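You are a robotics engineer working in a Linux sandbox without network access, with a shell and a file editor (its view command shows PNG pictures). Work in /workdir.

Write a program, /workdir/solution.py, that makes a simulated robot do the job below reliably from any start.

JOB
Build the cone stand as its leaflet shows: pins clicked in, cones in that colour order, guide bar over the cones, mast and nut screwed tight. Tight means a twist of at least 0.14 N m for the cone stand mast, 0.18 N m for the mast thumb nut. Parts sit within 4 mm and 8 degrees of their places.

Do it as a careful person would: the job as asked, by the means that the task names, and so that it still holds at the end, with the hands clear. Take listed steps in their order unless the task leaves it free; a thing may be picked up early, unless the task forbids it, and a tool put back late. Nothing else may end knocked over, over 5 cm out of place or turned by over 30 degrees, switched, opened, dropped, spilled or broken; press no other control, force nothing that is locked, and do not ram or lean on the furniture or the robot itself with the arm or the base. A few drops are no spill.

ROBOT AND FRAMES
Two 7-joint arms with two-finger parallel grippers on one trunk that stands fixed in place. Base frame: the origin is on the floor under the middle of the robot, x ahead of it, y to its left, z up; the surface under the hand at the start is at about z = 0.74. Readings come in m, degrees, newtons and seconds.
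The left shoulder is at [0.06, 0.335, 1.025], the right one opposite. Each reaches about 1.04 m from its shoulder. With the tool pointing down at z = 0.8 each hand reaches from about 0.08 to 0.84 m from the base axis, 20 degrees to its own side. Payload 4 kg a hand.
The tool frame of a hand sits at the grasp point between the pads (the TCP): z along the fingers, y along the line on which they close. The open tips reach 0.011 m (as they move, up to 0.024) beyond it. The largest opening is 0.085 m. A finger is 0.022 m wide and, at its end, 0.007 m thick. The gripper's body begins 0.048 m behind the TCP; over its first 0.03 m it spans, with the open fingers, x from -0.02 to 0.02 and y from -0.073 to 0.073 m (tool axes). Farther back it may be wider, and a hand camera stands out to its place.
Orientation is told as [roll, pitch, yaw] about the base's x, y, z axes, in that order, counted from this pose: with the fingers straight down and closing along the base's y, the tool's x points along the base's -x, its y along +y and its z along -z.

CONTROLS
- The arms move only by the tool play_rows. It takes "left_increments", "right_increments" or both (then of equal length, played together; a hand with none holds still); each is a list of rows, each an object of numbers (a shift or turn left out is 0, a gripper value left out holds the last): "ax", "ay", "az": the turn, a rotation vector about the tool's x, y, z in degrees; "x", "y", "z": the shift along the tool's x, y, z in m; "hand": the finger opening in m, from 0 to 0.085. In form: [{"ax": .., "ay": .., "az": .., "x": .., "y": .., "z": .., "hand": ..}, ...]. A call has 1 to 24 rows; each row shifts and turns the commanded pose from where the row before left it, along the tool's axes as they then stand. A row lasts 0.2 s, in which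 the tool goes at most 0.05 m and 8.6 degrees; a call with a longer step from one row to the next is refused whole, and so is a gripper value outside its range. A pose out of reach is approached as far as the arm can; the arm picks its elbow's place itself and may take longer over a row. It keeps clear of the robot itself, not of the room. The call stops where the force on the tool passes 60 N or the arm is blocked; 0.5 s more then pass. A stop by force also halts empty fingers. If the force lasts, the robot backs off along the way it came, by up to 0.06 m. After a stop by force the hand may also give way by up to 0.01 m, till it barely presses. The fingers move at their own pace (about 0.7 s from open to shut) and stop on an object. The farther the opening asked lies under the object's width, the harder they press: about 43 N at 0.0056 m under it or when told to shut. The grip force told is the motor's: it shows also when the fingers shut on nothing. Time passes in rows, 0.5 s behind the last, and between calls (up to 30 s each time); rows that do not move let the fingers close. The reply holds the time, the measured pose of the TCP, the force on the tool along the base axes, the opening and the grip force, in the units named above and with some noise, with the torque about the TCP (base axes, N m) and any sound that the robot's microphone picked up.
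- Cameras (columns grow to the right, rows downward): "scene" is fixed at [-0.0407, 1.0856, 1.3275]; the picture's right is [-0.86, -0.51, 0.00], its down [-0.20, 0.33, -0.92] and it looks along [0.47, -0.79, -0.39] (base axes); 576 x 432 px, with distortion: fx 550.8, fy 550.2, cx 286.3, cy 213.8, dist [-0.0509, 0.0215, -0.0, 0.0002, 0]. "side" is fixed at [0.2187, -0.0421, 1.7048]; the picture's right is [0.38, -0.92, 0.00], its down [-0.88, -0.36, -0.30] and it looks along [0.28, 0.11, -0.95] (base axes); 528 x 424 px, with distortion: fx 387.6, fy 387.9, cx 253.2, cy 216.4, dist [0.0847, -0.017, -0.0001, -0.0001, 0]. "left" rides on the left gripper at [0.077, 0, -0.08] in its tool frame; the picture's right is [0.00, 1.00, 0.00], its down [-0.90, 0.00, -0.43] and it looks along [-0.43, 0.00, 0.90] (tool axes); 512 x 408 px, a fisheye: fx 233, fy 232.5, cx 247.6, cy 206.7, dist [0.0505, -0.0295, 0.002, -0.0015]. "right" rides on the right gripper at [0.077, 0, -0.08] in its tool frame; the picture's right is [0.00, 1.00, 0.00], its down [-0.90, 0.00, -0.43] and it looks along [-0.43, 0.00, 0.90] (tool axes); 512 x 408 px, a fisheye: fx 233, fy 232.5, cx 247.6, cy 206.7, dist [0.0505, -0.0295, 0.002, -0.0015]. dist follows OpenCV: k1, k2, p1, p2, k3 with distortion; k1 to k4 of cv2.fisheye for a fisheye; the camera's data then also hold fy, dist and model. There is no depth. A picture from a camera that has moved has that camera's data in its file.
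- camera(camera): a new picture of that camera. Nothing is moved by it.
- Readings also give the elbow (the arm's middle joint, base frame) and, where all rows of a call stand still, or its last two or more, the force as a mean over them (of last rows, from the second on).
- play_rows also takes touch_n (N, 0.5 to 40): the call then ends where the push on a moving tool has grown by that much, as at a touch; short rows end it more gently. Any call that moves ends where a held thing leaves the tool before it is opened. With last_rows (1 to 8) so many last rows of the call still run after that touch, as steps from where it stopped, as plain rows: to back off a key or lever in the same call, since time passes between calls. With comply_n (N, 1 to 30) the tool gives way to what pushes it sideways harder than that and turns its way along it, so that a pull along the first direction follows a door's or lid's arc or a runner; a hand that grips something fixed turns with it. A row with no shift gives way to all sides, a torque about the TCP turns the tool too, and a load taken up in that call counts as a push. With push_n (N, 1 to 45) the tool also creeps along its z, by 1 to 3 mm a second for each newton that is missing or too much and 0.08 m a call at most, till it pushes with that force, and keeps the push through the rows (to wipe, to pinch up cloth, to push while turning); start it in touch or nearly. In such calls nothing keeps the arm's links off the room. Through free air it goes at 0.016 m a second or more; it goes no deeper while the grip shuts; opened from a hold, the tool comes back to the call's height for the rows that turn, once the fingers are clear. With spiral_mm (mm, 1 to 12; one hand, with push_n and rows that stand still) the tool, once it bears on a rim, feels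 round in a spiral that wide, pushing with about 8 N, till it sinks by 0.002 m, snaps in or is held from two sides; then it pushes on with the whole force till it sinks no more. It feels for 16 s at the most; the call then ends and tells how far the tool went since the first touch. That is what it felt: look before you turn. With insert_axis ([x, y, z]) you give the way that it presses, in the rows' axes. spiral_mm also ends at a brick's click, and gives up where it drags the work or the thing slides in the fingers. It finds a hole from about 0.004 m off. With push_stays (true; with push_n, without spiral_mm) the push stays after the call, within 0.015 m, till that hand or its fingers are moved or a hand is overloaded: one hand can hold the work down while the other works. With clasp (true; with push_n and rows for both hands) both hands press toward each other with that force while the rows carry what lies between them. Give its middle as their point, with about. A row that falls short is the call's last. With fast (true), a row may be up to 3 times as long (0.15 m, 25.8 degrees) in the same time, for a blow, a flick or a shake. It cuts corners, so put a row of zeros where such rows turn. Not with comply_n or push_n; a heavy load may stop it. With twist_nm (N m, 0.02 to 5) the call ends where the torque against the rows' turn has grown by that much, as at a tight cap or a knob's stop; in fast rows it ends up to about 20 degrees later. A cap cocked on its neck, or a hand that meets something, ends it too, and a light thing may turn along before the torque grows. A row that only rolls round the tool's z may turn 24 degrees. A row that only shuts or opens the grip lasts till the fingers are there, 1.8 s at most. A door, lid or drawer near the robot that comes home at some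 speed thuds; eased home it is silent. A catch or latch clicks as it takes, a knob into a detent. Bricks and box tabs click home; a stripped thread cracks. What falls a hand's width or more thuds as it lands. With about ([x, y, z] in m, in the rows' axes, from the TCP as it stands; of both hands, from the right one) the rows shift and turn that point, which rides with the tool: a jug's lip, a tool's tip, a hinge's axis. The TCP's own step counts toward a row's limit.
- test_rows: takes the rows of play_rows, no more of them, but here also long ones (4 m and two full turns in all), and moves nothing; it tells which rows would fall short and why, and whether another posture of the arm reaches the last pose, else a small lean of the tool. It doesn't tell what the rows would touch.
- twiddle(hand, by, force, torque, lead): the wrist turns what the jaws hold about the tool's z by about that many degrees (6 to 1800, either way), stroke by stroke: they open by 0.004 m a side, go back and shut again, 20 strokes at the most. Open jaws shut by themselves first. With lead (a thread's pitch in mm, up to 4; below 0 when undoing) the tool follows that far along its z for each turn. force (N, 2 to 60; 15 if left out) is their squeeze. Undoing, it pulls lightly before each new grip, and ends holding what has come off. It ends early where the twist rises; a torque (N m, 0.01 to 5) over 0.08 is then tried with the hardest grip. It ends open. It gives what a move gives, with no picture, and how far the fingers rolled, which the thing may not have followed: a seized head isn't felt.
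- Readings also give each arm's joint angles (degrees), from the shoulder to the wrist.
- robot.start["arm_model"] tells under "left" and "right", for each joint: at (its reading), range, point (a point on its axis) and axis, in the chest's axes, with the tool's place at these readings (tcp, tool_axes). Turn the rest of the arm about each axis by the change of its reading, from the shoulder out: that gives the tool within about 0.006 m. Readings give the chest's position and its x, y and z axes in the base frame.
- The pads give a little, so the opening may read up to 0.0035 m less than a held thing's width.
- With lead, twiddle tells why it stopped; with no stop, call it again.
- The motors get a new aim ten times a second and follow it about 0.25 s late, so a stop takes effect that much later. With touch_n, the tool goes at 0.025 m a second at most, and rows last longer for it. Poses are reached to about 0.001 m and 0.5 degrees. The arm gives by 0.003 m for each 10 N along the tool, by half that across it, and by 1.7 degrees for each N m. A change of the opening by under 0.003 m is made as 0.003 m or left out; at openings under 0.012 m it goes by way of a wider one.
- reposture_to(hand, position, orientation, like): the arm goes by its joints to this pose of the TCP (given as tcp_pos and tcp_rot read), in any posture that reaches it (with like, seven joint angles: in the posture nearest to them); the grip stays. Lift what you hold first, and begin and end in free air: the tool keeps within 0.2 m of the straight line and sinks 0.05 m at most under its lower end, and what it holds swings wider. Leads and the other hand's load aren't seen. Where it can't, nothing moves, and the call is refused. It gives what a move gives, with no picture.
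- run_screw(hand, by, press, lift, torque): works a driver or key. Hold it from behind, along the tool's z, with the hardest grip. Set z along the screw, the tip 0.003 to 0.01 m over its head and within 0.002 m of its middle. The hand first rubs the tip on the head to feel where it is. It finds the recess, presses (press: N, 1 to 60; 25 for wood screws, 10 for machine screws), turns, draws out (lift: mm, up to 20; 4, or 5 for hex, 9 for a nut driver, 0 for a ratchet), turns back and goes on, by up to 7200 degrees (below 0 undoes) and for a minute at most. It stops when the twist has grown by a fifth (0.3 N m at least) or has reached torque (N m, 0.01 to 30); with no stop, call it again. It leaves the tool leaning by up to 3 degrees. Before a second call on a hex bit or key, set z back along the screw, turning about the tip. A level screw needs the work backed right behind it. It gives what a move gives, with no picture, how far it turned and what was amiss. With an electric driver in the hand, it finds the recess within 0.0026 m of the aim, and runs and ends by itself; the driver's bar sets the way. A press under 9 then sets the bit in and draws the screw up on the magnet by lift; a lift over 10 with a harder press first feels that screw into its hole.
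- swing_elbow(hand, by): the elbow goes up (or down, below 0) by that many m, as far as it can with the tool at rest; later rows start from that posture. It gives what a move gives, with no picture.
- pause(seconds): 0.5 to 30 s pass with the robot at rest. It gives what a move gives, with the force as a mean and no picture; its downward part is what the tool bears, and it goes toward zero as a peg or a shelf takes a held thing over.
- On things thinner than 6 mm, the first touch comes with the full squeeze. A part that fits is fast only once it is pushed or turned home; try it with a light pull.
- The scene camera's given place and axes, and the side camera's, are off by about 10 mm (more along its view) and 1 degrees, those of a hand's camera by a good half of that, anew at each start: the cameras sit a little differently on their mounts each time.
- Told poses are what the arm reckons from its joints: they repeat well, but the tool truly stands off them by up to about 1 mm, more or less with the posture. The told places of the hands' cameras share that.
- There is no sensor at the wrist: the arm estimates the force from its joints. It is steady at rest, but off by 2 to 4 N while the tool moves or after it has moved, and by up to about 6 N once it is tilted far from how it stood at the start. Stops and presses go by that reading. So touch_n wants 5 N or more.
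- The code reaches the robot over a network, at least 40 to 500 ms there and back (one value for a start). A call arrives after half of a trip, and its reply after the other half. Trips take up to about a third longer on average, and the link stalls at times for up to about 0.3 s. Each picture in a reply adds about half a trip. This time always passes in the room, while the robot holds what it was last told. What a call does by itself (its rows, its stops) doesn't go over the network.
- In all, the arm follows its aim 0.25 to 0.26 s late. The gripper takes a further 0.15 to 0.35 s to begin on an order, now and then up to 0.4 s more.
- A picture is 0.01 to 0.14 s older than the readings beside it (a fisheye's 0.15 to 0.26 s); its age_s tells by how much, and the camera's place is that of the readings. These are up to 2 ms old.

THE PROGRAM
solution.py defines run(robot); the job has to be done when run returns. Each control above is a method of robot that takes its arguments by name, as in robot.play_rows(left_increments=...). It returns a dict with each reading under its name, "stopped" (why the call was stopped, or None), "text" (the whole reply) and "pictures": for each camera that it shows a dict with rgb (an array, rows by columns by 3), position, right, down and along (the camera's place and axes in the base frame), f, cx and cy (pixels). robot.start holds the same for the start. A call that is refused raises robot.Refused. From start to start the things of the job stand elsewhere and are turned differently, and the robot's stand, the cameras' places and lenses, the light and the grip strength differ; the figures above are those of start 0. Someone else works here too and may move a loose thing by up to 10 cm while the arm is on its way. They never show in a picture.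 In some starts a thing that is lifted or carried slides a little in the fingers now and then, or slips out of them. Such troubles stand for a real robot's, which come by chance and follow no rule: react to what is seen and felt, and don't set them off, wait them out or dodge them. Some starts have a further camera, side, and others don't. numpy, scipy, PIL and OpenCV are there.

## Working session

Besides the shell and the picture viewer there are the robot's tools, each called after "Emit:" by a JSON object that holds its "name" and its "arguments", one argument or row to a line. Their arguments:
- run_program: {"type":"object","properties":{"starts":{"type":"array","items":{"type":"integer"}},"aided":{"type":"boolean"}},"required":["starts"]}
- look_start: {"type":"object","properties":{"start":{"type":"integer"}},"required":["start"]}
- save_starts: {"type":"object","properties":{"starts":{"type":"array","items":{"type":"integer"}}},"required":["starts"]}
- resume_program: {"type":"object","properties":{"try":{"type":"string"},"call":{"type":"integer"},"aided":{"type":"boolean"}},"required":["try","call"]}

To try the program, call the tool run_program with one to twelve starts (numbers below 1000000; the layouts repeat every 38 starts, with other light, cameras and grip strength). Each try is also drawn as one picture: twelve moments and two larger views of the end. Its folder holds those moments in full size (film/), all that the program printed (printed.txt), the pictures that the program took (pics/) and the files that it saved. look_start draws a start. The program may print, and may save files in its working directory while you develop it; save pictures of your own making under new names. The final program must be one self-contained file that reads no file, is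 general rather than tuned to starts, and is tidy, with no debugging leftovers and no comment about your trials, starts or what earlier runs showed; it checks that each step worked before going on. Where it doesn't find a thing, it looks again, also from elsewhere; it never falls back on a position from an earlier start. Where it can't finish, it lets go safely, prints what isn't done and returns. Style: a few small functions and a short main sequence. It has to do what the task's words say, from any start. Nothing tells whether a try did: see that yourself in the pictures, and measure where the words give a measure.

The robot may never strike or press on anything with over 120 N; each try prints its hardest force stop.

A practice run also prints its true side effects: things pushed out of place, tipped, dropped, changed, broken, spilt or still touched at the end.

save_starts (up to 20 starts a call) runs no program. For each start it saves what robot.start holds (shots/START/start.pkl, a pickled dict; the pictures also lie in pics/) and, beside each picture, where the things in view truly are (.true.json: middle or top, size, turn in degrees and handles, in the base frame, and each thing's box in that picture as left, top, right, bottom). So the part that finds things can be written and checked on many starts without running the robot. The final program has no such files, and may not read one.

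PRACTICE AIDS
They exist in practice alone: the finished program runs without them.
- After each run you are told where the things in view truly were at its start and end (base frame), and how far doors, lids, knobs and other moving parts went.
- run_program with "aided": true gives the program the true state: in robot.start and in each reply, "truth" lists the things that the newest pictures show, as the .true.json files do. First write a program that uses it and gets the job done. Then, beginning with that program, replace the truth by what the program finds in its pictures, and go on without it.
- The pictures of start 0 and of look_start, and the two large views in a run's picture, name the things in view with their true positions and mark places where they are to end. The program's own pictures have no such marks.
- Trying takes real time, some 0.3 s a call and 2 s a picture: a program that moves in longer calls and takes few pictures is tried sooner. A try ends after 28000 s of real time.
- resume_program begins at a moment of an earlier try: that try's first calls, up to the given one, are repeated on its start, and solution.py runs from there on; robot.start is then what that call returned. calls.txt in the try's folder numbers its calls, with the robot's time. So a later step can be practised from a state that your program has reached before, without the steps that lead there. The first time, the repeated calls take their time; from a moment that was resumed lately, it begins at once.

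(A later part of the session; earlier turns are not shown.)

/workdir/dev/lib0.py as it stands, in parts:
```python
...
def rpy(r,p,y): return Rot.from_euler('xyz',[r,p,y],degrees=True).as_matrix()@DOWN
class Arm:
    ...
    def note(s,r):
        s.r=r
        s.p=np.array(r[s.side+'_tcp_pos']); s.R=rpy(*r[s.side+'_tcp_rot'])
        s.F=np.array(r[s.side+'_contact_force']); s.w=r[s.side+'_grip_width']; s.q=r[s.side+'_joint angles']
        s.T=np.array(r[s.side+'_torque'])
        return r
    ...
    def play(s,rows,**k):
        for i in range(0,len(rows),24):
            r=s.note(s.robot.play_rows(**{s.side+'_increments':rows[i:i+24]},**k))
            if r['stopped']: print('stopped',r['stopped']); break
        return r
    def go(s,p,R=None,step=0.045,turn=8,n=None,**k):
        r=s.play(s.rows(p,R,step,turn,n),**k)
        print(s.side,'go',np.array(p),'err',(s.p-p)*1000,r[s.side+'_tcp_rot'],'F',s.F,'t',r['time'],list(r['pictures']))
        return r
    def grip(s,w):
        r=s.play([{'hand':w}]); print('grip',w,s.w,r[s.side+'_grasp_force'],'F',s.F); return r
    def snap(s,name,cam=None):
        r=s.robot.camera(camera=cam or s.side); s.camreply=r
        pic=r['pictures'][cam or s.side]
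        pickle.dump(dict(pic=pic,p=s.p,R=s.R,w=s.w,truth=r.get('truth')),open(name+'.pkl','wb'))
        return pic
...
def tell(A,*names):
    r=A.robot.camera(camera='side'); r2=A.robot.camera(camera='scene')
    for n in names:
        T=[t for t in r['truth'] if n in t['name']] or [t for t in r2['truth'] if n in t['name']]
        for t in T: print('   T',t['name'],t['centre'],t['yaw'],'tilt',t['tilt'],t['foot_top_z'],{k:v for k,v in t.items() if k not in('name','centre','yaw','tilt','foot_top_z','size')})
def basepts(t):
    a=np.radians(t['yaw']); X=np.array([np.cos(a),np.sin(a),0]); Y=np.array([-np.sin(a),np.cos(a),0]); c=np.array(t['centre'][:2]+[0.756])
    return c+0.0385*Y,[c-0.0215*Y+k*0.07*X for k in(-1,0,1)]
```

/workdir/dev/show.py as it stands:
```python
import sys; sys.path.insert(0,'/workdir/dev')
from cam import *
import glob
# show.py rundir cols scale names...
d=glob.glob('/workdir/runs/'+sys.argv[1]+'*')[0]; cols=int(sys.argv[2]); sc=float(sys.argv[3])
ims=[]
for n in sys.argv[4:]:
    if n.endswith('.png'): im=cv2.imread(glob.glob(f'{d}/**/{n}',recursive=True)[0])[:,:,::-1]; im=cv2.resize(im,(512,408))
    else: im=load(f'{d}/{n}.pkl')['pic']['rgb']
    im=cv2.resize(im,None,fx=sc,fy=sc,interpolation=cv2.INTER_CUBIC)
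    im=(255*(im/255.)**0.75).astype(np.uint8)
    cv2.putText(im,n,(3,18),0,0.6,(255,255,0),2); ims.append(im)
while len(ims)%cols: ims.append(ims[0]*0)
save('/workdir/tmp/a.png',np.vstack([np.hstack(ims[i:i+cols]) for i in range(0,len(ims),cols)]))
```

View /workdir/tmp/a.png

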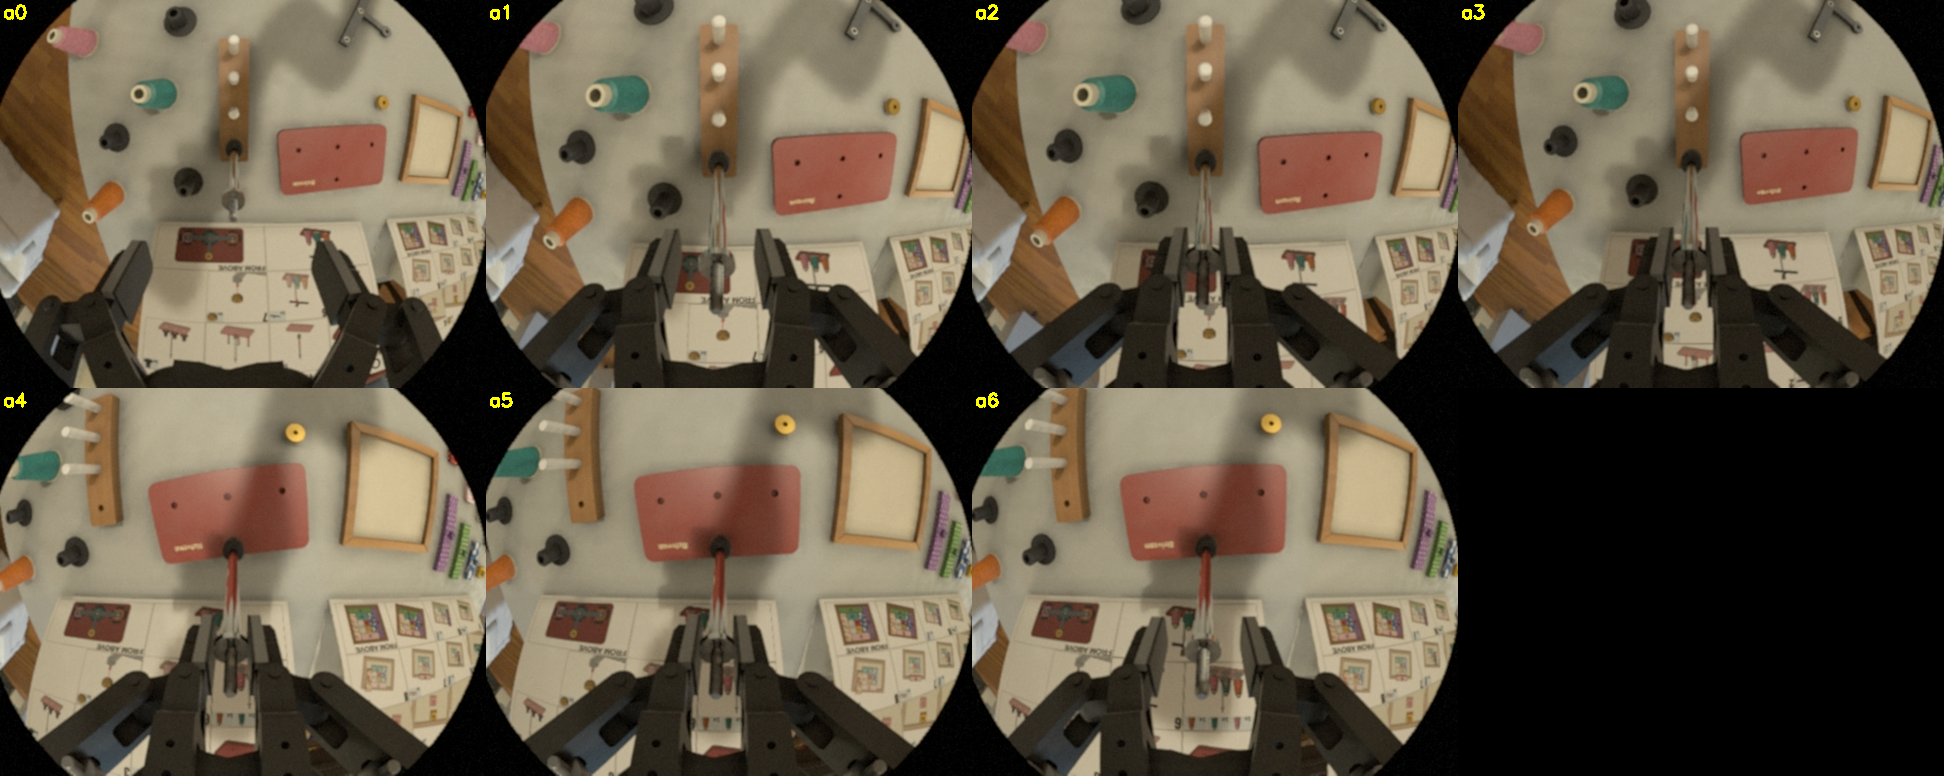

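```bash
cd /workdir; cat > dev/e4.py <<'E'
def run(robot):
    L=Arm(robot,'left');R=Arm(robot,'right')
    r=L.note(robot.pause(seconds=1)); print('open',L.T)
    L.grip(0.0)
    r=L.note(robot.pause(seconds=1)); print('shut',L.T)
    for i in range(14):
        r=L.play([{'az':3},{},{}]); print(r['left_tcp_rot'],L.T,L.F,[l for l in r['text'].split('\n') if 'sound' in l or 'hear' in l])
        if i%4==3: tell(L,'stand')
    L.grip(0.04); print('open',L.T)
    tell(L,'stand')
E
cat dev/lib0.py dev/e4.py > solution.py; tail -3 runs/006_start10/calls.txt
```

```text
32 185.2 s twiddle
33 185.3 s camera
34 185.5 s camera
```

Emit:
{"name": "resume_program", "arguments": {
  "try": "006_start10",
  "call": 32,
  "aided": true
}}

```text
start 10: the program ran to its end; ended at 210 s after 26 calls; force stops 0; side effects: none; picture: runs/007_start10/film.png
truly, at the start (base frame, m): cone stand base middle [0.645, 0.186, 0.748], turned -83.0 degrees; cone holder middle [0.419, -0.075, 0.762], turned 98.0 degrees; hemming thread cone middle [0.713, -0.229, 0.789], turned -49.0 degrees; cone holder middle [0.605, -0.2, 0.762], turned -57.0 degrees; hemming thread cone middle [0.538, -0.106, 0.789], turned -160.0 degrees; cone holder middle [0.692, -0.073, 0.762], turned -161.0 degrees; hemming thread cone middle [0.42, -0.251, 0.789], turned -8.0 degrees; thread guide bar middle [0.388, 0.248, 0.746], turned -25.0 degrees; cone stand mast middle [0.625, 0.008, 0.869], turned -90.0 degrees; spool pin middle [0.48, 0.009, 0.796], turned -90.0 degrees; spool pin middle [0.525, 0.009, 0.796], turned -90.0 degrees; spool pin middle [0.57, 0.009, 0.796], turned -90.0 degrees; mast thumb nut middle [0.536, 0.268, 0.747], turned 111.0 degrees; pin block middle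 [0.555, 0.009, 0.753], turned -90.0 degrees
truly, at the end (base frame, m): cone stand base middle [0.651, 0.189, 0.748], turned -86.0 degrees; cone holder middle [0.419, -0.075, 0.762], turned 98.0 degrees; hemming thread cone middle [0.713, -0.229, 0.789], turned -49.0 degrees; cone holder middle [0.605, -0.2, 0.762], turned -57.0 degrees; hemming thread cone middle [0.538, -0.106, 0.789], turned -160.0 degrees; cone holder middle [0.692, -0.073, 0.762], turned -161.0 degrees; hemming thread cone middle [0.42, -0.251, 0.789], turned -8.0 degrees; thread guide bar middle [0.388, 0.248, 0.746], turned -25.0 degrees; cone stand mast middle [0.688, 0.192, 0.859], turned -94.0 degrees; spool pin middle [0.48, 0.009, 0.796], turned -90.0 degrees; spool pin middle [0.525, 0.009, 0.796], turned -90.0 degrees; spool pin middle [0.57, 0.009, 0.796], turned -90.0 degrees; mast thumb nut middle [0.536, 0.268, 0.747], turned 111.0 degrees; cone stand leaflet middle [0.873, 0.063, 0.873], turned -91.0 degrees; pin block middle [0.555, 0.009, 0.753], turned -90.0 degrees; quilt block frame middle [0.595, 0.435, 0.749], turned -90.0 degrees
open [-0.09  0.05 -0.1 ]
grip 0.0 0.0172 30.6 F [ 0.2  0.1 -1.8]
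shut [-0.07  0.05 -0.14]
[-0.3, 0.6, 157.7] [-0.06  0.1   0.25] [ 0.5 -0.8 -1.3] []
[-0.4, 0.6, 154.4] [-0.08  0.13  0.17] [ 0.6 -0.9 -0.5] []
[-0.4, 0.6, 151.4] [-0.14  0.    0.16] [-0.1 -0.2 -1.6] []
[-0.4, 0.6, 148.3] [-0.17  0.05  0.03] [ 0.5  0.  -0.2] []
   T cone stand base [0.651, 0.189, 0.748] -86.0 tilt 0 [0.74, 0.756] {}
   T cone stand mast [0.688, 0.192, 0.859] -94.0 tilt 0 [0.746, 0.972] {}
   T cone stand leaflet [0.873, 0.063, 0.873] -91.0 tilt 0 [0.74, 1.005] {}
[-0.4, 0.6, 145.5] [-0.16 -0.15 -0.03] [-0.9  0.  -1.4] []
[-0.5, 0.6, 142.3] [-0.2  -0.01  0.06] [-0.1  0.1 -1.4] []
[-0.4, 0.6, 139.6] [-0.14  0.13  0.22] [ 0.6  0.3 -2.4] []
[-0.4, 0.6, 136.7] [-0.17  0.19  0.25] [ 0.3  0.5 -1. ] []
   T cone stand base [0.651, 0.189, 0.748] -86.0 tilt 0 [0.74, 0.756] {}
   T cone stand mast [0.688, 0.192, 0.859] -94.0 tilt 0 [0.746, 0.972] {}
   T cone stand leaflet [0.873, 0.063, 0.873] -91.0 tilt 0 [0.74, 1.005] {}
[-0.5, 0.6, 133.5] [-0.06  0.2   0.22] [-0.2 -0.9 -0.7] []
[-0.5, 0.6, 130.5] [-0.08  0.07 -0.05] [-0.5 -0.8 -0.1] []
[-0.7, 0.1, 127.4] [-0.07  0.17  0.06] [ 0.4 -0.5 -1. ] []
[-0.7, 0.1, 124.6] [-0.26  0.3  -0.06] [ 1.1  0.3 -1.6] []
   T cone stand base [0.651, 0.189, 0.748] -86.0 tilt 0 [0.74, 0.756] {}
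   T cone stand mast [0.688, 0.192, 0.859] -94.0 tilt 0 [0.746, 0.972] {}
   T cone stand leaflet [0.873, 0.063, 0.873] -91.0 tilt 0 [0.74, 1.005] {}
[-0.7, 0.1, 121.3] [-0.25  0.21 -0.11] [ 1.1  0.7 -1.5] []
[-0.7, 0.1, 118.4] [-0.36  0.27 -0.13] [ 1.7  0.3 -1.2] []
grip 0.04 0.0404 0.1 F [ 1.2  0.7 -1. ]
open [-0.36  0.27 -0.21]
   T cone stand base [0.651, 0.189, 0.748] -86.0 tilt 0 [0.74, 0.756] {}
   T cone stand mast [0.688, 0.192, 0.859] -94.0 tilt 0 [0.746, 0.972] {}
   T cone stand leaflet [0.873, 0.063, 0.873] -91.0 tilt 0 [0.74, 1.005] {}
```

```bash
cd /workdir; cat > dev/e4.py <<'E'
def run(robot):
    L=Arm(robot,'left');R=Arm(robot,'right')
    for w in (0.04,0.0,0.04,0.0):
        L.grip(w); T=[]
        for i in range(30):
            r=L.play([{'az':2},{},{}]); T.append(L.T[2])
        print(w,np.array(T),np.mean(T),np.std(T)); L.grip(0.04); tell(L,'stand mast','base')
        L.play([{'az':-20}]*3)
    # the sleeve from the side
    L.play([{'z':-0.04}]); L.grip(0.06)
    L.go([0.6,0.22,1.0],rpy(0,0,160))
    def ori(psi,th): return Rot.from_euler('z',psi+180,degrees=True).as_matrix()@rpy(0,th,0)
    L.go([0.6,0.192,0.86],ori(20,65)); L.go([0.64,0.192,0.80],ori(20,65)); L.go([0.688-0.008,0.192-0.003,0.780]); L.snap('b0'); L.grip(0); L.snap('b1')
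    ax=L.R.T@np.array([0,0,-1.]); ab=L.R.T@(np.array([0.688,0.192,0.78])-L.p)
    print(L.T)
    for i in range(16):
        r=L.play([dict(ax=2*ax[0],ay=2*ax[1],az=2*ax[2]),{},{}],about=list(ab)); print(r['left_tcp_rot'],L.T,L.F,r['text'].split('\n')[-1][:60] if 'chest' not in r['text'].split('\n')[-1] else '')
        if i%4==3: tell(L,'stand mast','base')
    L.grip(0.06); tell(L,'stand mast','base')
E
cat dev/lib0.py dev/e4.py > solution.py
```

```text
(no output)
```

Emit:
{"name": "resume_program", "arguments": {
  "try": "006_start10",
  "call": 32,
  "aided": true
}}

```text
start 10: the program ran to its end; ended at 382 s after 176 calls; force stops 0; side effects: none; picture: runs/008_start10/film.png
truly, at the start (base frame, m): cone stand base middle [0.645, 0.186, 0.748], turned -83.0 degrees; cone holder middle [0.419, -0.075, 0.762], turned 98.0 degrees; hemming thread cone middle [0.713, -0.229, 0.789], turned -49.0 degrees; cone holder middle [0.605, -0.2, 0.762], turned -57.0 degrees; hemming thread cone middle [0.538, -0.106, 0.789], turned -160.0 degrees; cone holder middle [0.692, -0.073, 0.762], turned -161.0 degrees; hemming thread cone middle [0.42, -0.251, 0.789], turned -8.0 degrees; thread guide bar middle [0.388, 0.248, 0.746], turned -25.0 degrees; cone stand mast middle [0.625, 0.008, 0.869], turned -90.0 degrees; spool pin middle [0.48, 0.009, 0.796], turned -90.0 degrees; spool pin middle [0.525, 0.009, 0.796], turned -90.0 degrees; spool pin middle [0.57, 0.009, 0.796], turned -90.0 degrees; mast thumb nut middle [0.536, 0.268, 0.747], turned 111.0 degrees; pin block middle [0.555, 0.009, 0.753], turned -90.0 degrees
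truly, at the end (base frame, m): cone stand base middle [0.651, 0.189, 0.748], turned -86.0 degrees; cone holder middle [0.419, -0.075, 0.762], turned 98.0 degrees; hemming thread cone middle [0.713, -0.229, 0.789], turned -49.0 degrees; cone holder middle [0.605, -0.2, 0.762], turned -57.0 degrees; hemming thread cone middle [0.538, -0.106, 0.789], turned -160.0 degrees; cone holder middle [0.692, -0.073, 0.762], turned -161.0 degrees; hemming thread cone middle [0.42, -0.251, 0.789], turned -8.0 degrees; thread guide bar middle [0.388, 0.248, 0.746], turned -25.0 degrees; cone stand mast middle [0.688, 0.192, 0.859], turned -94.0 degrees; spool pin middle [0.48, 0.009, 0.796], turned -90.0 degrees; spool pin middle [0.525, 0.009, 0.796], turned -90.0 degrees; spool pin middle [0.57, 0.009, 0.796], turned -90.0 degrees; mast thumb nut middle [0.536, 0.268, 0.747], turned 111.0 degrees; pin block middle [0.555, 0.009, 0.753], turned -90.0 degrees; cone stand leaflet middle [0.873, 0.063, 0.873], turned -91.0 degrees; quilt block frame middle [0.595, 0.435, 0.749], turned -90.0 degrees
0.24  0.03  0.01 -0.02 -0.08 -0.11 -0.02 -0.11 -0.18 -0.1   0.09  0.11  0.08  0.2   0.1   0.06  0.14] 0.034 0.09318798205777395
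grip 0.04 0.0404 0.0 F [-0.8 -0.1 -0.8]
   T cone stand mast [0.688, 0.192, 0.859] -94.0 tilt 0 [0.746, 0.972] {}
   T cone stand base [0.651, 0.189, 0.748] -86.0 tilt 0 [0.74, 0.756] {}
grip 0.06 0.0605 0.0 F [ 0.2 -0.1 -0.2]
left go [0.6  0.22 1.  ] err [-0.5 -0.5  0.1] [0.1, 0.3, 160.1] F [-0.4 -0.4  0. ] t 352.0 []
left go [0.6   0.192 0.86 ] err [-0.2  0.6  0.2] [-0.3, 64.8, -160.4] F [ 4.2 -0.6 -0.7] t 355.3 []
left go [0.64  0.192 0.8  ] err [ 0.4  0.6 -0.7] [-0.8, 64.9, -160.9] F [ 2.2 -0.4  0.1] t 356.4 []
left go [0.68  0.189 0.78 ] err [-0.5  0.7 -0.4] [-0.8, 64.8, -160.8] F [2.4 1.2 0.8] t 357.2 []
grip 0 0.0256 30.3 F [ 4.6 -2.3 -0.3]
[-0.22  0.32 -0.06]
[0.0, 65.3, -161.6] [-0.31  0.4   0.12] [ 6.8 -1.7  0.4] 
[0.2, 65.3, -163.2] [-0.06  0.38  0.21] [ 5.1 -2.8 -0.1] 
[0.1, 65.3, -165.6] [-0.1  0.2  0.3] [ 5.1 -3.3  0.4] 
[0.3, 65.3, -167.2] [-0.25  0.27  0.12] [ 5.5 -1.7  0.5] 
   T cone stand mast [0.688, 0.192, 0.859] -94.0 tilt 0 [0.746, 0.972] {}
   T cone stand base [0.651, 0.189, 0.748] -86.0 tilt 0 [0.74, 0.756] {}
[0.2, 65.3, -169.2] [-0.11  0.13  0.26] [ 6.2 -2.9  0.2] 
[0.1, 65.3, -171.5] [-0.06  0.31  0.5 ] [ 6.5 -4.   0.1] 
[-0.1, 65.3, -173.5] [-0.15  0.19  0.33] [ 6.4 -3.5 -0.8] 
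[0.2, 65.2, -175.1] [-0.05  0.38  0.47] [ 7.1 -3.6  0. ] 
   T cone stand mast [0.688, 0.192, 0.859] -94.0 tilt 0 [0.746, 0.972] {}
   T cone stand base [0.651, 0.189, 0.748] -86.0 tilt 0 [0.74, 0.756] {}
[0.5, 65.2, -177.0] [-0.02  0.15  0.16] [ 6.3 -3.5 -0.5] 
[0.0, 65.2, -179.4] [-0.08  0.15  0.38] [ 7.8 -4.4 -0.6] 
[0.1, 65.3, 178.7] [ 0.03 -0.13  0.23] [ 5.5 -4.  -1.9] 
[0.3, 65.4, 176.8] [ 0.01 -0.03  0.23] [ 4.8 -3.6 -0.6] 
   T cone stand mast [0.688, 0.192, 0.859] -94.0 tilt 0 [0.746, 0.972] {}
   T cone stand base [0.651, 0.189, 0.748] -86.0 tilt 0 [0.74, 0.756] {}
[0.0, 65.3, 174.7] [-0.19  0.05  0.08] [ 6.1 -2.8 -0.6] 
[0.3, 65.4, 172.5] [ 0.02 -0.07  0.23] [ 4.7 -4.2 -0.9] 
[-0.2, 65.3, 170.4] [-0.1   0.08  0.11] [ 6.8 -3.2 -0.5] 
[0.1, 65.4, 168.2] [-0.09  0.26 -0.08] [ 7.2 -3.2  1.3] 
   T cone stand mast [0.688, 0.192, 0.859] -94.0 tilt 0 [0.746, 0.972] {}
   T cone stand base [0.651, 0.189, 0.748] -86.0 tilt 0 [0.74, 0.756] {}
grip 0.06 0.0605 0.0 F [ 3.6 -1.2  1.2]
   T cone stand mast [0.688, 0.192, 0.859] -94.0 tilt 0 [0.746, 0.972] {}
   T cone stand base [0.651, 0.189, 0.748] -86.0 tilt 0 [0.74, 0.756] {}
```

```bash
cd /workdir; head -18 runs/008_start10/printed.txt | grep -v '^grip\| T ' | cut -c1-300; python3 dev/show.py 008 2 1.2 b0 b1
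```

```text
0.04 [-0.04 -0.09 -0.08 -0.02 -0.03 -0.15 -0.2  -0.2  -0.1  -0.03 -0.03 -0.14 -0.15 -0.08 -0.04 -0.11 -0.07 -0.15 -0.12 -0.17 -0.15 -0.16 -0.1  -0.05 -0.09 -0.08 -0.22 -0.15 -0.07 -0.02] -0.103 0.057046764442283085
0.0 [ 0.21  0.1   0.13  0.11  0.03  0.   -0.09  0.07  0.1   0.13  0.06  0.07  0.09  0.06  0.15  0.13  0.09 -0.04 -0.08  0.01 -0.07  0.03  0.07  0.09  0.18  0.18  0.14 -0.02  0.02  0.12] 0.069 0.07643515770464096
0.04 [-0.1  -0.04 -0.11 -0.18 -0.06 -0.12 -0.12 -0.13 -0.21 -0.12  0.   -0.09 -0.04  0.01 -0.05 -0.04 -0.12 -0.09 -0.13 -0.14 -0.06 -0.02 -0.14 -0.22 -0.05 -0.02 -0.06 -0.13 -0.1  -0.1 ] -0.09266666666666667 0.056150591171321505
0.0 [ 0.15  0.05 -0.01  0.01  0.    0.   -0.04  0.08  0.02  0.05  0.05  0.12  0.1   0.24  0.03  0.01 -0.02 -0.08 -0.11 -0.02 -0.11 -0.18 -0.1   0.09  0.11  0.08  0.2   0.1   0.06  0.14] 0.034 0.09318798205777395
```

View /workdir/tmp/a.png

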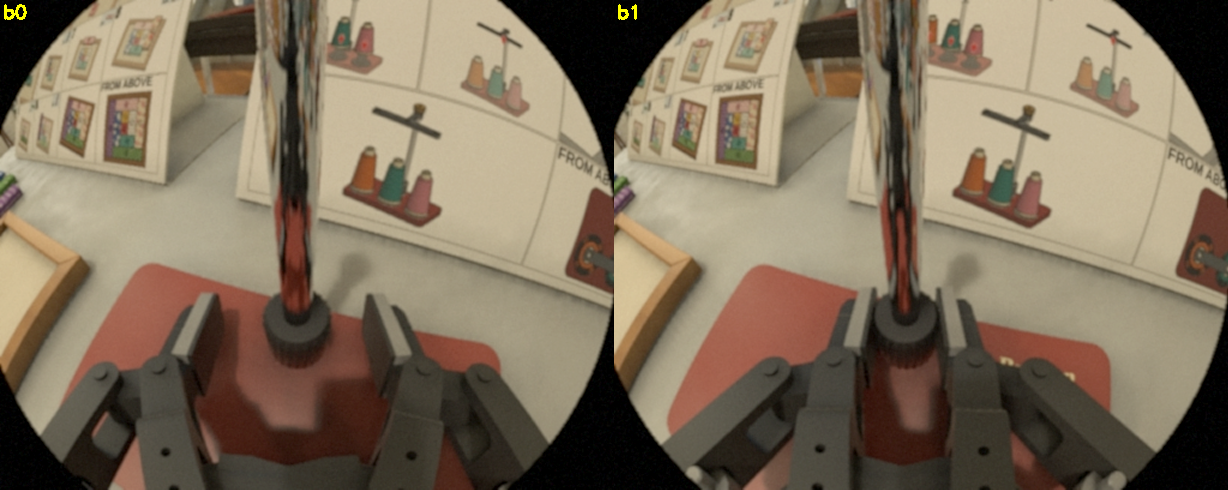

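```bash
cd /workdir; cat >> dev/lib0.py <<'E'
def ori(psi,th): return Rot.from_euler('z',psi+180,degrees=True).as_matrix()@rpy(0,th,0)
def extra(r):
    return [l for l in r['text'].split('\n') if not l.startswith(('right','left_','chest','time','left joints'))]
E
cat > dev/e5.py <<'E'
def run(robot):
    L=Arm(robot,'left');R=Arm(robot,'right')
    L.play([{'z':-0.04}]*2)
    hole,pins=basepts(dict(centre=[0.651,0.189,0],yaw=-86))
    for k,(x,th) in enumerate([(0.48,0),(0.525,25),(0.57,25)]):
        L.go([0.5,0.1,0.98],ori(-20,th)); L.go([x,0.009,0.88],ori(-20 if k<2 else -50,th)); L.grip(0.035); L.snap(f'p{k}a')
        L.go([x,0.009,0.825],step=0.02); L.grip(0)
        for z in (0.828,0.832,0.84,0.87): L.go([x,0.009,z],step=0.004 if z<0.85 else 0.04)
        P=pins[[0,2,1][k]]
        L.go([0.55,0.12,0.87]); L.go([P[0]-0.05,P[1],0.87],ori(-10,th)); L.go([P[0],P[1],0.833]); L.snap(f'p{k}b'); tell(L,'spool')
        r=L.go([P[0],P[1],0.808],step=0.003,touch_n=6); print(extra(r)); 
        d=L.R.T@[0,0,-1]
        for i in range(8):
            r=L.play([dict(x=d[0]*0.0015,y=d[1]*0.0015,z=d[2]*0.0015),{},{}]); print(L.p,L.F,L.w,extra(r))
        tell(L,'spool'); L.snap(f'p{k}c')
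        L.grip(0.035); L.go(L.p+[0,0,0.06]); L.go(L.p+[-0.08,0,0.02]); tell(L,'spool','base')
E
cat dev/lib0.py dev/e5.py > solution.py
```

```text
(no output)
```

Emit:
{"name": "resume_program", "arguments": {
  "try": "006_start10",
  "call": 32,
  "aided": true
}}

```text
start 10: the program ran to its end; ended at 283 s after 100 calls; force stops 0; side effects: none; picture: runs/009_start10/film.png
truly, at the start (base frame, m): cone stand base middle [0.645, 0.186, 0.748], turned -83.0 degrees; cone holder middle [0.419, -0.075, 0.762], turned 98.0 degrees; hemming thread cone middle [0.713, -0.229, 0.789], turned -49.0 degrees; cone holder middle [0.605, -0.2, 0.762], turned -57.0 degrees; hemming thread cone middle [0.538, -0.106, 0.789], turned -160.0 degrees; cone holder middle [0.692, -0.073, 0.762], turned -161.0 degrees; hemming thread cone middle [0.42, -0.251, 0.789], turned -8.0 degrees; thread guide bar middle [0.388, 0.248, 0.746], turned -25.0 degrees; cone stand mast middle [0.625, 0.008, 0.869], turned -90.0 degrees; spool pin middle [0.48, 0.009, 0.796], turned -90.0 degrees; spool pin middle [0.525, 0.009, 0.796], turned -90.0 degrees; spool pin middle [0.57, 0.009, 0.796], turned -90.0 degrees; mast thumb nut middle [0.536, 0.268, 0.747], turned 111.0 degrees; pin block middle [0.555, 0.009, 0.753], turned -90.0 degrees
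truly, at the end (base frame, m): cone stand base middle [0.651, 0.189, 0.748], turned -86.0 degrees; cone holder middle [0.419, -0.075, 0.762], turned 98.0 degrees; hemming thread cone middle [0.713, -0.229, 0.789], turned -49.0 degrees; cone holder middle [0.605, -0.2, 0.762], turned -57.0 degrees; hemming thread cone middle [0.538, -0.106, 0.789], turned -160.0 degrees; cone holder middle [0.692, -0.073, 0.762], turned -161.0 degrees; hemming thread cone middle [0.42, -0.251, 0.789], turned -8.0 degrees; thread guide bar middle [0.388, 0.248, 0.746], turned -25.0 degrees; cone stand mast middle [0.688, 0.192, 0.859], turned -94.0 degrees; spool pin middle [0.625, 0.257, 0.79], turned -82.0 degrees; spool pin middle [0.635, 0.118, 0.791], turned -81.0 degrees; spool pin middle [0.629, 0.188, 0.791], turned -63.0 degrees; mast thumb nut middle [0.536, 0.268, 0.747], turned 111.0 degrees; pin block middle [0.555, 0.01, 0.753], turned -91.0 degrees; quilt block frame middle [0.595, 0.435, 0.749], turned -90.0 degrees; cone stand leaflet middle [0.873, 0.063, 0.873], turned -91.0 degrees
]
grip 0 0.012 30.9 F [ 1.3 -0.8 -2.2]
left go [0.57  0.009 0.828] err [ 0.9  0.5 -0.1] [0.0, 24.8, 130.1] F [ 1.  -1.3 -2. ] t 258.7 []
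left go [0.57  0.009 0.832] err [-0.8 -0.2  0.1] [0.0, 24.8, 130.1] F [ 2.3 -1.  -1.6] t 259.7 []
left go [0.57  0.009 0.84 ] err [0.  0.3 0.8] [0.0, 24.8, 130.1] F [-0.4  0.7 -3.4] t 260.8 []
left go [0.57  0.009 0.87 ] err [ 0.1 -0.6 -1. ] [0.0, 24.7, 130.1] F [-0.2 -1.  -1. ] t 261.6 []
left go [0.55 0.12 0.87] err [0.  0.3 0.2] [0.0, 24.8, 130.1] F [-0.7 -2.8 -1.7] t 262.9 []
left go [0.5796 0.1875 0.87  ] err [1.1476 0.0998 0.5   ] [0.0, 25.0, 169.8] F [ 1.3 -0.5 -0.8] t 264.6 []
left go [0.6296 0.1875 0.833 ] err [-0.1524 -0.5002 -0.6   ] [-0.1, 25.0, 169.7] F [ 0.2 -1.6 -1.3] t 265.7 []
   T spool pin [0.625, 0.257, 0.79] -82.0 tilt 1 [0.75, 0.83] {}
   T spool pin [0.635, 0.118, 0.791] -81.0 tilt 4 [0.75, 0.831] {}
   T spool pin [0.628, 0.187, 0.803] -63.0 tilt 1 [0.763, 0.843] {}
stopped stopped in row 6 (left hand): the force on the tool changed by as much as was asked; the commanded pose now lies on the row's line, as far along as the tool got
left go [0.6296 0.1875 0.808 ] err [-0.5524 -0.3002 15.3   ] [-0.1, 24.9, 169.7] F [ 0.3 -1.7  0.2] t 268.2 []
["stopped in row 6 (left hand): the force on the tool changed by as much as was asked; the commanded pose now lies on the row's line, as far along as the tool got"]
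[0.6291 0.1873 0.8233] [-1.2 -1.9  3. ] 0.0116 []
[0.6293 0.1873 0.8232] [-2.8 -1.7  4.9] 0.0116 []
[0.6292 0.1872 0.8229] [-1.8 -1.6  6.2] 0.0116 []
[0.6293 0.1872 0.8221] [-3.4 -1.6  8. ] 0.0116 []
[0.6293 0.1872 0.8221] [-3.8 -1.5  9.4] 0.0116 []
[0.6294 0.1872 0.8212] [-4.7 -0.7 10.9] 0.0116 []
[0.6296 0.1872 0.821 ] [-4.9 -0.6 12. ] 0.0116 []
[0.6304 0.1871 0.8205] [-5.  -0.4 14.2] 0.0116 []
   T spool pin [0.625, 0.257, 0.79] -82.0 tilt 1 [0.75, 0.83] {}
   T spool pin [0.635, 0.118, 0.791] -81.0 tilt 4 [0.75, 0.831] {}
   T spool pin [0.629, 0.188, 0.791] -63.0 tilt 1 [0.751, 0.831] {}
grip 0.035 0.0356 0.1 F [ 0.3 -0.9 -0.5]
left go [0.6307 0.1871 0.8804] err [-1.1  1.  -9.7] [-0.1, 24.9, 169.7] F [ 0.7 -1.3 -1.4] t 281.2 []
left go [0.5496 0.1881 0.8907] err [-0.1 -0.6  0. ] [0.0, 25.1, 169.7] F [ 1.7 -1.2  0. ] t 282.4 []
   T spool pin [0.625, 0.257, 0.79] -82.0 tilt 1 [0.75, 0.83] {}
   T spool pin [0.635, 0.118, 0.791] -81.0 tilt 4 [0.75, 0.831] {}
   T spool pin [0.629, 0.188, 0.791] -63.0 tilt 2 [0.751, 0.831] {}
   T cone stand base [0.651, 0.189, 0.748] -86.0 tilt 0 [0.74, 0.756] {}
```

```bash
cd /workdir; cat runs/009_start10/printed.txt | cut -c1-200 | sed 's/ tilt/t/; s/ {}//' | grep -v 'spool pin \[0.5[27]' | head -60
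```

```text
left go [0.5  0.1  0.98] err [ 0.  -0.2 -0.1] [-0.1, 0.3, 160.0] F [0.2 1.  0.4] t 188.0 []
left go [0.48  0.009 0.88 ] err [ 0.3 -0.1 -0.5] [-0.1, -0.4, 160.5] F [ 0.3  0.6 -0.1] t 189.5 []
grip 0.035 0.0356 0.1 F [ 0.  -0.4 -0.5]
left go [0.48  0.009 0.825] err [ 0.4  0.1 -0.3] [0.0, -0.5, 160.4] F [ 0.9  0.6 -0.5] t 192.2 []
grip 0 0.012 30.8 F [ 1.   0.7 -0.3]
left go [0.48  0.009 0.828] err [0.1 0.3 0.6] [0.0, -0.4, 160.4] F [ 0.3  0.1 -2.7] t 194.5 []
left go [0.48  0.009 0.832] err [ 0.1  0.1 -0.3] [0.0, -0.4, 160.4] F [ 1.1  0.1 -2.3] t 195.3 []
left go [0.48  0.009 0.84 ] err [ 0.1 -0.5 -0.3] [0.0, -0.4, 160.4] F [ 1.8 -0.2 -2.2] t 196.7 []
left go [0.48  0.009 0.87 ] err [-0.2  0.6  0.5] [0.0, -0.4, 160.4] F [-0.2  1.2 -1.5] t 197.5 []
left go [0.55 0.12 0.87] err [ 0.1  0.  -0.8] [0.2, -0.5, 160.4] F [ 1.   0.4 -1.8] t 198.7 []
left go [0.5747 0.2573 0.87  ] err [ 0.5306 -0.6297  1.    ] [-0.2, 0.1, 169.8] F [ 1.6 -0.9 -0.9] t 200.2 []
left go [0.6247 0.2573 0.833 ] err [ 0.5306  0.3703 -0.6   ] [-0.2, 0.0, 169.9] F [ 0.1 -0.4 -0.4] t 201.3 []
   T spool pin [0.625, 0.258, 0.803] -81.0t 0 [0.763, 0.843]
stopped stopped in row 7 (left hand): the force on the tool changed by as much as was asked; the commanded pose now lies on the row's line, as far along as the tool got
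left go [0.6247 0.2573 0.808 ] err [-0.7694  0.1703 12.7   ] [-0.2, 0.1, 169.8] F [ 1.1 -0.4 -3.1] t 203.9 []
["stopped in row 7 (left hand): the force on the tool changed by as much as was asked; the commanded pose now lies on the row's line, as far along as the tool got"]
[0.624  0.2575 0.8207] [ 0.6 -0.4 -1.6] 0.012 []
[0.624  0.2575 0.8207] [-0.3 -0.2  2.1] 0.012 []
[0.6241 0.2575 0.8207] [-1.  -0.1  3.7] 0.012 []
[0.6242 0.2574 0.8205] [-1.9  0.   6.6] 0.012 []
[0.6242 0.2574 0.8202] [-2.5 -0.4  7.7] 0.012 []
[0.6248 0.2571 0.8197] [-3.  -0.4  9.4] 0.012 []
[0.6253 0.2569 0.8193] [-2.9 -0.6 10.9] 0.012 []
[0.6252 0.257  0.8189] [-2.9 -0.4 12.6] 0.012 []
   T spool pin [0.625, 0.257, 0.79] -82.0t 1 [0.75, 0.83]
grip 0.035 0.0356 0.0 F [-0.5 -0.8 -0.3]
left go [0.6254 0.257  0.8789] err [-1.   0.3 -9. ] [-0.2, 0.2, 169.8] F [ 0.   1.  -1.8] t 217.1 []
left go [0.5444 0.2573 0.8899] err [-0.1 -0.3  0.4] [-0.2, 0.2, 169.8] F [ 2.1  0.4 -1.4] t 218.3 []
   T spool pin [0.625, 0.257, 0.79] -82.0t 1 [0.75, 0.83]
   T cone stand base [0.651, 0.189, 0.748] -86.0t 0 [0.74, 0.756]
left go [0.5  0.1  0.98] err [ 1.3  0.8 -0.3] [0.1, 25.0, 160.1] F [ 0.4  0.5 -1.2] t 221.0 []
left go [0.525 0.009 0.88 ] err [-0.4  0.4  0.4] [0.2, 24.9, 160.1] F [ 0.9  0.4 -1.3] t 223.2 []
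grip 0.035 0.0356 0.0 F [ 1.1  0.  -1.4]
left go [0.525 0.009 0.825] err [0.7 0.8 0. ] [0.2, 25.0, 160.1] F [ 0.4 -0.7 -2.3] t 226.2 []
grip 0 0.012 31.0 F [ 0.9 -0.5 -1.9]
left go [0.525 0.009 0.828] err [-0.4  0.  -0.6] [0.1, 25.0, 160.1] F [ 1.   0.6 -1. ] t 228.2 []
left go [0.525 0.009 0.832] err [-0.3 -0.3  0.6] [0.2, 25.0, 160.1] F [ 1.2 -0.5 -1.8] t 229.2 []
left go [0.525 0.009 0.84 ] err [-0.3  0.1  0.2] [0.2, 25.0, 160.1] F [ 0.8 -1.4 -2.2] t 230.2 []
left go [0.525 0.009 0.87 ] err [ 0.7  0.3 -0.3] [0.2, 25.0, 160.1] F [ 1.  -1.  -1.7] t 231.2 []
left go [0.55 0.12 0.87] err [-0.8 -0.5  0.1] [0.2, 24.9, 160.0] F [ 0.3 -0.5 -1.5] t 232.4 []
left go [0.5844 0.1177 0.87  ] err [ 0.8647 -0.1708  0.    ] [-0.1, 25.1, 169.9] F [ 0.4 -0.7 -0.7] t 233.5 []
left go [0.6344 0.1177 0.833 ] err [0.4647 0.1292 0.4   ] [0.0, 25.1, 169.8] F [ 0.7 -0.4 -2.5] t 234.5 []
   T spool pin [0.625, 0.257, 0.79] -82.0t 1 [0.75, 0.83]
   T spool pin [0.634, 0.119, 0.805] -81.0t 0 [0.765, 0.845]
stopped stopped in row 6 (left hand): the force on the tool changed by as much as was asked; the commanded pose now lies on the row's line, as far along as the tool got
left go [0.6344 0.1177 0.808 ] err [-0.6353 -0.2708 13.8   ] [-0.1, 25.2, 169.8] F [ 1.6 -0.8 -0.4] t 237.0 []
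["stopped in row 6 (left hand): the force on the tool changed by as much as was asked; the commanded pose now lies on the row's line, as far along as the tool got"]
[0.6337 0.1176 0.8218] [ 2.  -2.2  2.3] 0.012 []
[0.634  0.1175 0.8218] [ 0.4 -2.4  4.5] 0.012 []
[0.6339 0.1175 0.8214] [ 0.2 -1.4  6.6] 0.012 []
[0.6341 0.1175 0.8204] [-0.2 -1.9  6.4] 0.012 []
[0.634  0.1173 0.8204] [-0.3 -1.   7.9] 0.012 []
[0.6345 0.1174 0.8198] [-0.7 -2.3  9.6] 0.012 []
[0.635  0.1172 0.8195] [-0.8 -2.1 11.2] 0.012 []
[0.6359 0.1172 0.8193] [-0.3 -1.3 13.4] 0.0116 []
   T spool pin [0.625, 0.257, 0.79] -82.0t 1 [0.75, 0.83]
   T spool pin [0.635, 0.118, 0.791] -81.0t 4 [0.75, 0.831]
grip 0.035 0.0352 0.0 F [ 1.3 -0.9  0.4]
left go [0.6358 0.1174 0.8791] err [-1.1  0.6 -9.1] [-0.3, 25.1, 169.7] F [ 0.9 -0.9 -1. ] t 250.4 []
left go [0.5547 0.118  0.89  ] err [-0.1  0.2  0.8] [-0.2, 25.4, 169.8] F [ 1.6 -0.5 -1.5] t 251.4 []
```

```bash
cd /workdir; cat > dev/e6.py <<'E'
def run(robot):
    L=Arm(robot,'left');R=Arm(robot,'right')
    L.grip(0)
    for k,P in enumerate([(0.625,0.257),(0.636,0.118),(0.629,0.188)]):
        L.go([P[0]-0.03,P[1],0.875],ori(-10,0)); L.go([P[0],P[1],0.86])
        for f in (10,15,20,25,30,35,40,45):
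            r=L.play([{}]*6,push_n=f); print(f,L.p,L.F,L.w,extra(r))
            if any('click' in e for e in extra(r)): break
        L.go(L.p+[0,0,0.02]); L.go(L.p+[-0.08,0,0.02])
    tell(L,'spool','base')
E
cat dev/lib0.py dev/e6.py > solution.py; tail -3 runs/009_start10/calls.txt
```

```text
130 282.4 s play_rows
131 282.5 s camera
132 282.7 s camera
```

Emit:
{"name": "resume_program", "arguments": {
  "try": "009_start10",
  "call": 130,
  "aided": true
}}

```text
start 10: the program ran to its end; ended at 340 s after 39 calls; force stops 0; side effects: cones mast is still touched; picture: runs/010_start10/film.png
truly, at the start (base frame, m): cone stand base middle [0.645, 0.186, 0.748], turned -83.0 degrees; cone holder middle [0.419, -0.075, 0.762], turned 98.0 degrees; hemming thread cone middle [0.713, -0.229, 0.789], turned -49.0 degrees; cone holder middle [0.605, -0.2, 0.762], turned -57.0 degrees; hemming thread cone middle [0.538, -0.106, 0.789], turned -160.0 degrees; cone holder middle [0.692, -0.073, 0.762], turned -161.0 degrees; hemming thread cone middle [0.42, -0.251, 0.789], turned -8.0 degrees; thread guide bar middle [0.388, 0.248, 0.746], turned -25.0 degrees; cone stand mast middle [0.625, 0.008, 0.869], turned -90.0 degrees; spool pin middle [0.48, 0.009, 0.796], turned -90.0 degrees; spool pin middle [0.525, 0.009, 0.796], turned -90.0 degrees; spool pin middle [0.57, 0.009, 0.796], turned -90.0 degrees; mast thumb nut middle [0.536, 0.268, 0.747], turned 111.0 degrees; pin block middle [0.555, 0.009, 0.753], turned -90.0 degrees
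truly, at the end (base frame, m): cone stand base middle [0.646, 0.189, 0.763], turned -86.0 degrees; cone holder middle [0.419, -0.075, 0.762], turned 98.0 degrees; hemming thread cone middle [0.713, -0.229, 0.789], turned -49.0 degrees; cone holder middle [0.605, -0.2, 0.762], turned -57.0 degrees; hemming thread cone middle [0.538, -0.106, 0.789], turned -160.0 degrees; cone holder middle [0.692, -0.073, 0.762], turned -161.0 degrees; hemming thread cone middle [0.42, -0.251, 0.789], turned -8.0 degrees; thread guide bar middle [0.388, 0.248, 0.746], turned -25.0 degrees; cone stand mast middle [0.647, 0.189, 0.881], turned -93.0 degrees; spool pin middle [0.608, 0.257, 0.794], turned -81.0 degrees; spool pin middle [0.615, 0.117, 0.794], turned -82.0 degrees; spool pin middle [0.613, 0.185, 0.798], turned -53.0 degrees; mast thumb nut middle [0.536, 0.268, 0.747], turned 111.0 degrees; pin block middle [0.555, 0.01, 0.753], turned -91.0 degrees; quilt block frame middle [0.595, 0.435, 0.749], turned -90.0 degrees; cone stand leaflet middle [0.873, 0.063, 0.873], turned -91.0 degrees
[0.6275 0.2568 0.8541] [-0.2 -0.5 10.3] 0.0 []
15 [0.6286 0.2559 0.8535] [ 0.9  0.5 15.3] 0.0 []
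20 [0.6278 0.256  0.8503] [-1.9  0.  20. ] 0.0 ['heard: snap']
25 [0.6306 0.256  0.8498] [-1.5 -0.7 24.7] 0.0 []
30 [0.6313 0.2561 0.8495] [-1.2 -0.4 29.3] 0.0 []
35 [0.6322 0.2561 0.8494] [-1.6 -0.1 34.8] 0.0 []
40 [0.6339 0.2563 0.8492] [-1.8  0.1 39.2] 0.0 []
45 [0.6356 0.2558 0.8493] [-0.4  0.6 45. ] 0.0 []
left go [0.6356 0.2558 0.8693] err [ -5.6   0.3 -19.4] [-0.2, 1.0, 170.4] F [ 0.6  0.7 17.8] t 301.7 []
left go [0.55   0.2561 0.8699] err [ -3.8   0.4 -13.6] [-0.2, 0.2, 170.4] F [-1.3  0.8 -0.7] t 302.7 []
left go [0.606 0.118 0.875] err [-0.8 -0.1  0.3] [-0.3, -0.1, 170.0] F [ 0.8 -0.5  0.6] t 304.1 []
left go [0.636 0.118 0.86 ] err [ 0.5 -0.2  0.8] [0.2, -0.1, 170.0] F [ 0.2  0.2 -0.5] t 305.0 []
10 [0.6384 0.1172 0.8547] [ 0.5  0.1 10.2] 0.0 []
15 [0.6395 0.1164 0.8542] [ 0.5  0.  15. ] 0.0 []
20 [0.6407 0.1156 0.854 ] [ 1.5 -1.6 19.4] 0.0 []
25 [0.6421 0.1151 0.8536] [ 1.5 -2.3 24.3] 0.0 []
30 [0.6431 0.1141 0.8533] [ 3.4 -2.3 30.1] 0.0 []
35 [0.6445 0.1132 0.8529] [ 2.4 -1.6 34.3] 0.0 []
40 [0.6448 0.1129 0.8528] [ 0.6 -1.3 40.2] 0.0 []
45 [0.6447 0.1124 0.8527] [-0.4 -1.5 44.1] 0.0 []
left go [0.6447 0.1124 0.8727] err [ -2.5   2.6 -19.4] [0.5, 1.4, 169.9] F [ 0.2 -1.2 20.9] t 320.4 []
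left go [0.5622 0.115  0.8733] err [ -4.9   2.9 -16.2] [0.1, 0.1, 169.9] F [-1.3  0.1  0.5] t 321.5 []
left go [0.599 0.188 0.875] err [-0.5 -0.8 -0.3] [0.4, -0.1, 169.9] F [-0.6 -0.6 -1.1] t 322.5 []
left go [0.629 0.188 0.86 ] err [0.7 1.2 0.1] [0.2, -0.1, 170.0] F [ 0.4 -0.9 -0.7] t 323.3 []
10 [0.6313 0.1875 0.8552] [ 0.1 -1.3  9.2] 0.0 []
15 [0.6329 0.1864 0.8548] [-0.9 -1.5 14.3] 0.0 []
20 [0.6342 0.186  0.8546] [-0.7 -2.6 19.6] 0.0 []
25 [0.6354 0.1854 0.854 ] [-0.3 -2.9 24.6] 0.0 []
30 [0.6369 0.1845 0.8536] [ 0.4 -3.4 30. ] 0.0 []
35 [0.6387 0.1833 0.8531] [ 2.  -4.1 33.9] 0.0 []
40 [0.6389 0.1829 0.853 ] [ 0.6 -3.7 39.9] 0.0 []
45 [0.639  0.1818 0.8527] [-2.3 -4.4 45.7] 0.0 []
left go [0.639  0.1818 0.8727] err [ -3.7   3.3 -18.8] [0.4, 1.4, 169.9] F [ 2.  -3.  20.2] t 338.7 []
left go [0.5553 0.1851 0.8739] err [ 4.5 -0.7 -1.5] [-0.4, 1.9, 169.6] F [ 8.7 -3.8 15.2] t 339.7 []
   T spool pin [0.608, 0.257, 0.794] -81.0 tilt 19 [0.754, 0.834] {}
   T spool pin [0.615, 0.117, 0.794] -82.0 tilt 20 [0.755, 0.834] {}
   T spool pin [0.613, 0.185, 0.798] -53.0 tilt 16 [0.757, 0.838] {}
   T cone stand base [0.646, 0.189, 0.763] -86.0 tilt 18 [0.738, 0.789] {}
```

```bash
cd /workdir; cat > dev/e7.py <<'E'
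def run(robot):
    L=Arm(robot,'left');R=Arm(robot,'right')
    L.go([0.45,0.22,0.98],rpy(0,0,0))
    R.go([0.45,-0.2,1.05],rpy(0,0,100)); R.go([0.45,-0.2,1.05],rpy(0,0,200));R.go([0.45,-0.2,1.05],ori(90,0))
    R.go([0.45,-0.06,1.02],ori(90,100))
    def snap(n):
        R.snap(n); pickle.dump(dict(p=L.p,R=L.R,w=L.w),open(n+'_L.pkl','wb'))
    snap('h0'); L.grip(0.0); snap('h1')
    L.go([0.45,0.22,0.98],rpy(0,0,90)); snap('h2'); L.grip(0.03); snap('h3'); L.grip(0.06); snap('h4'); L.grip(0.085); snap('h5')
    L.go([0.45,0.22,0.98],rpy(0,0,180)); L.go([0.45,0.22,0.98],rpy(0,0,270)); snap('h6')
E
cat dev/lib0.py dev/e7.py > solution.py
```

```text
(no output)
```

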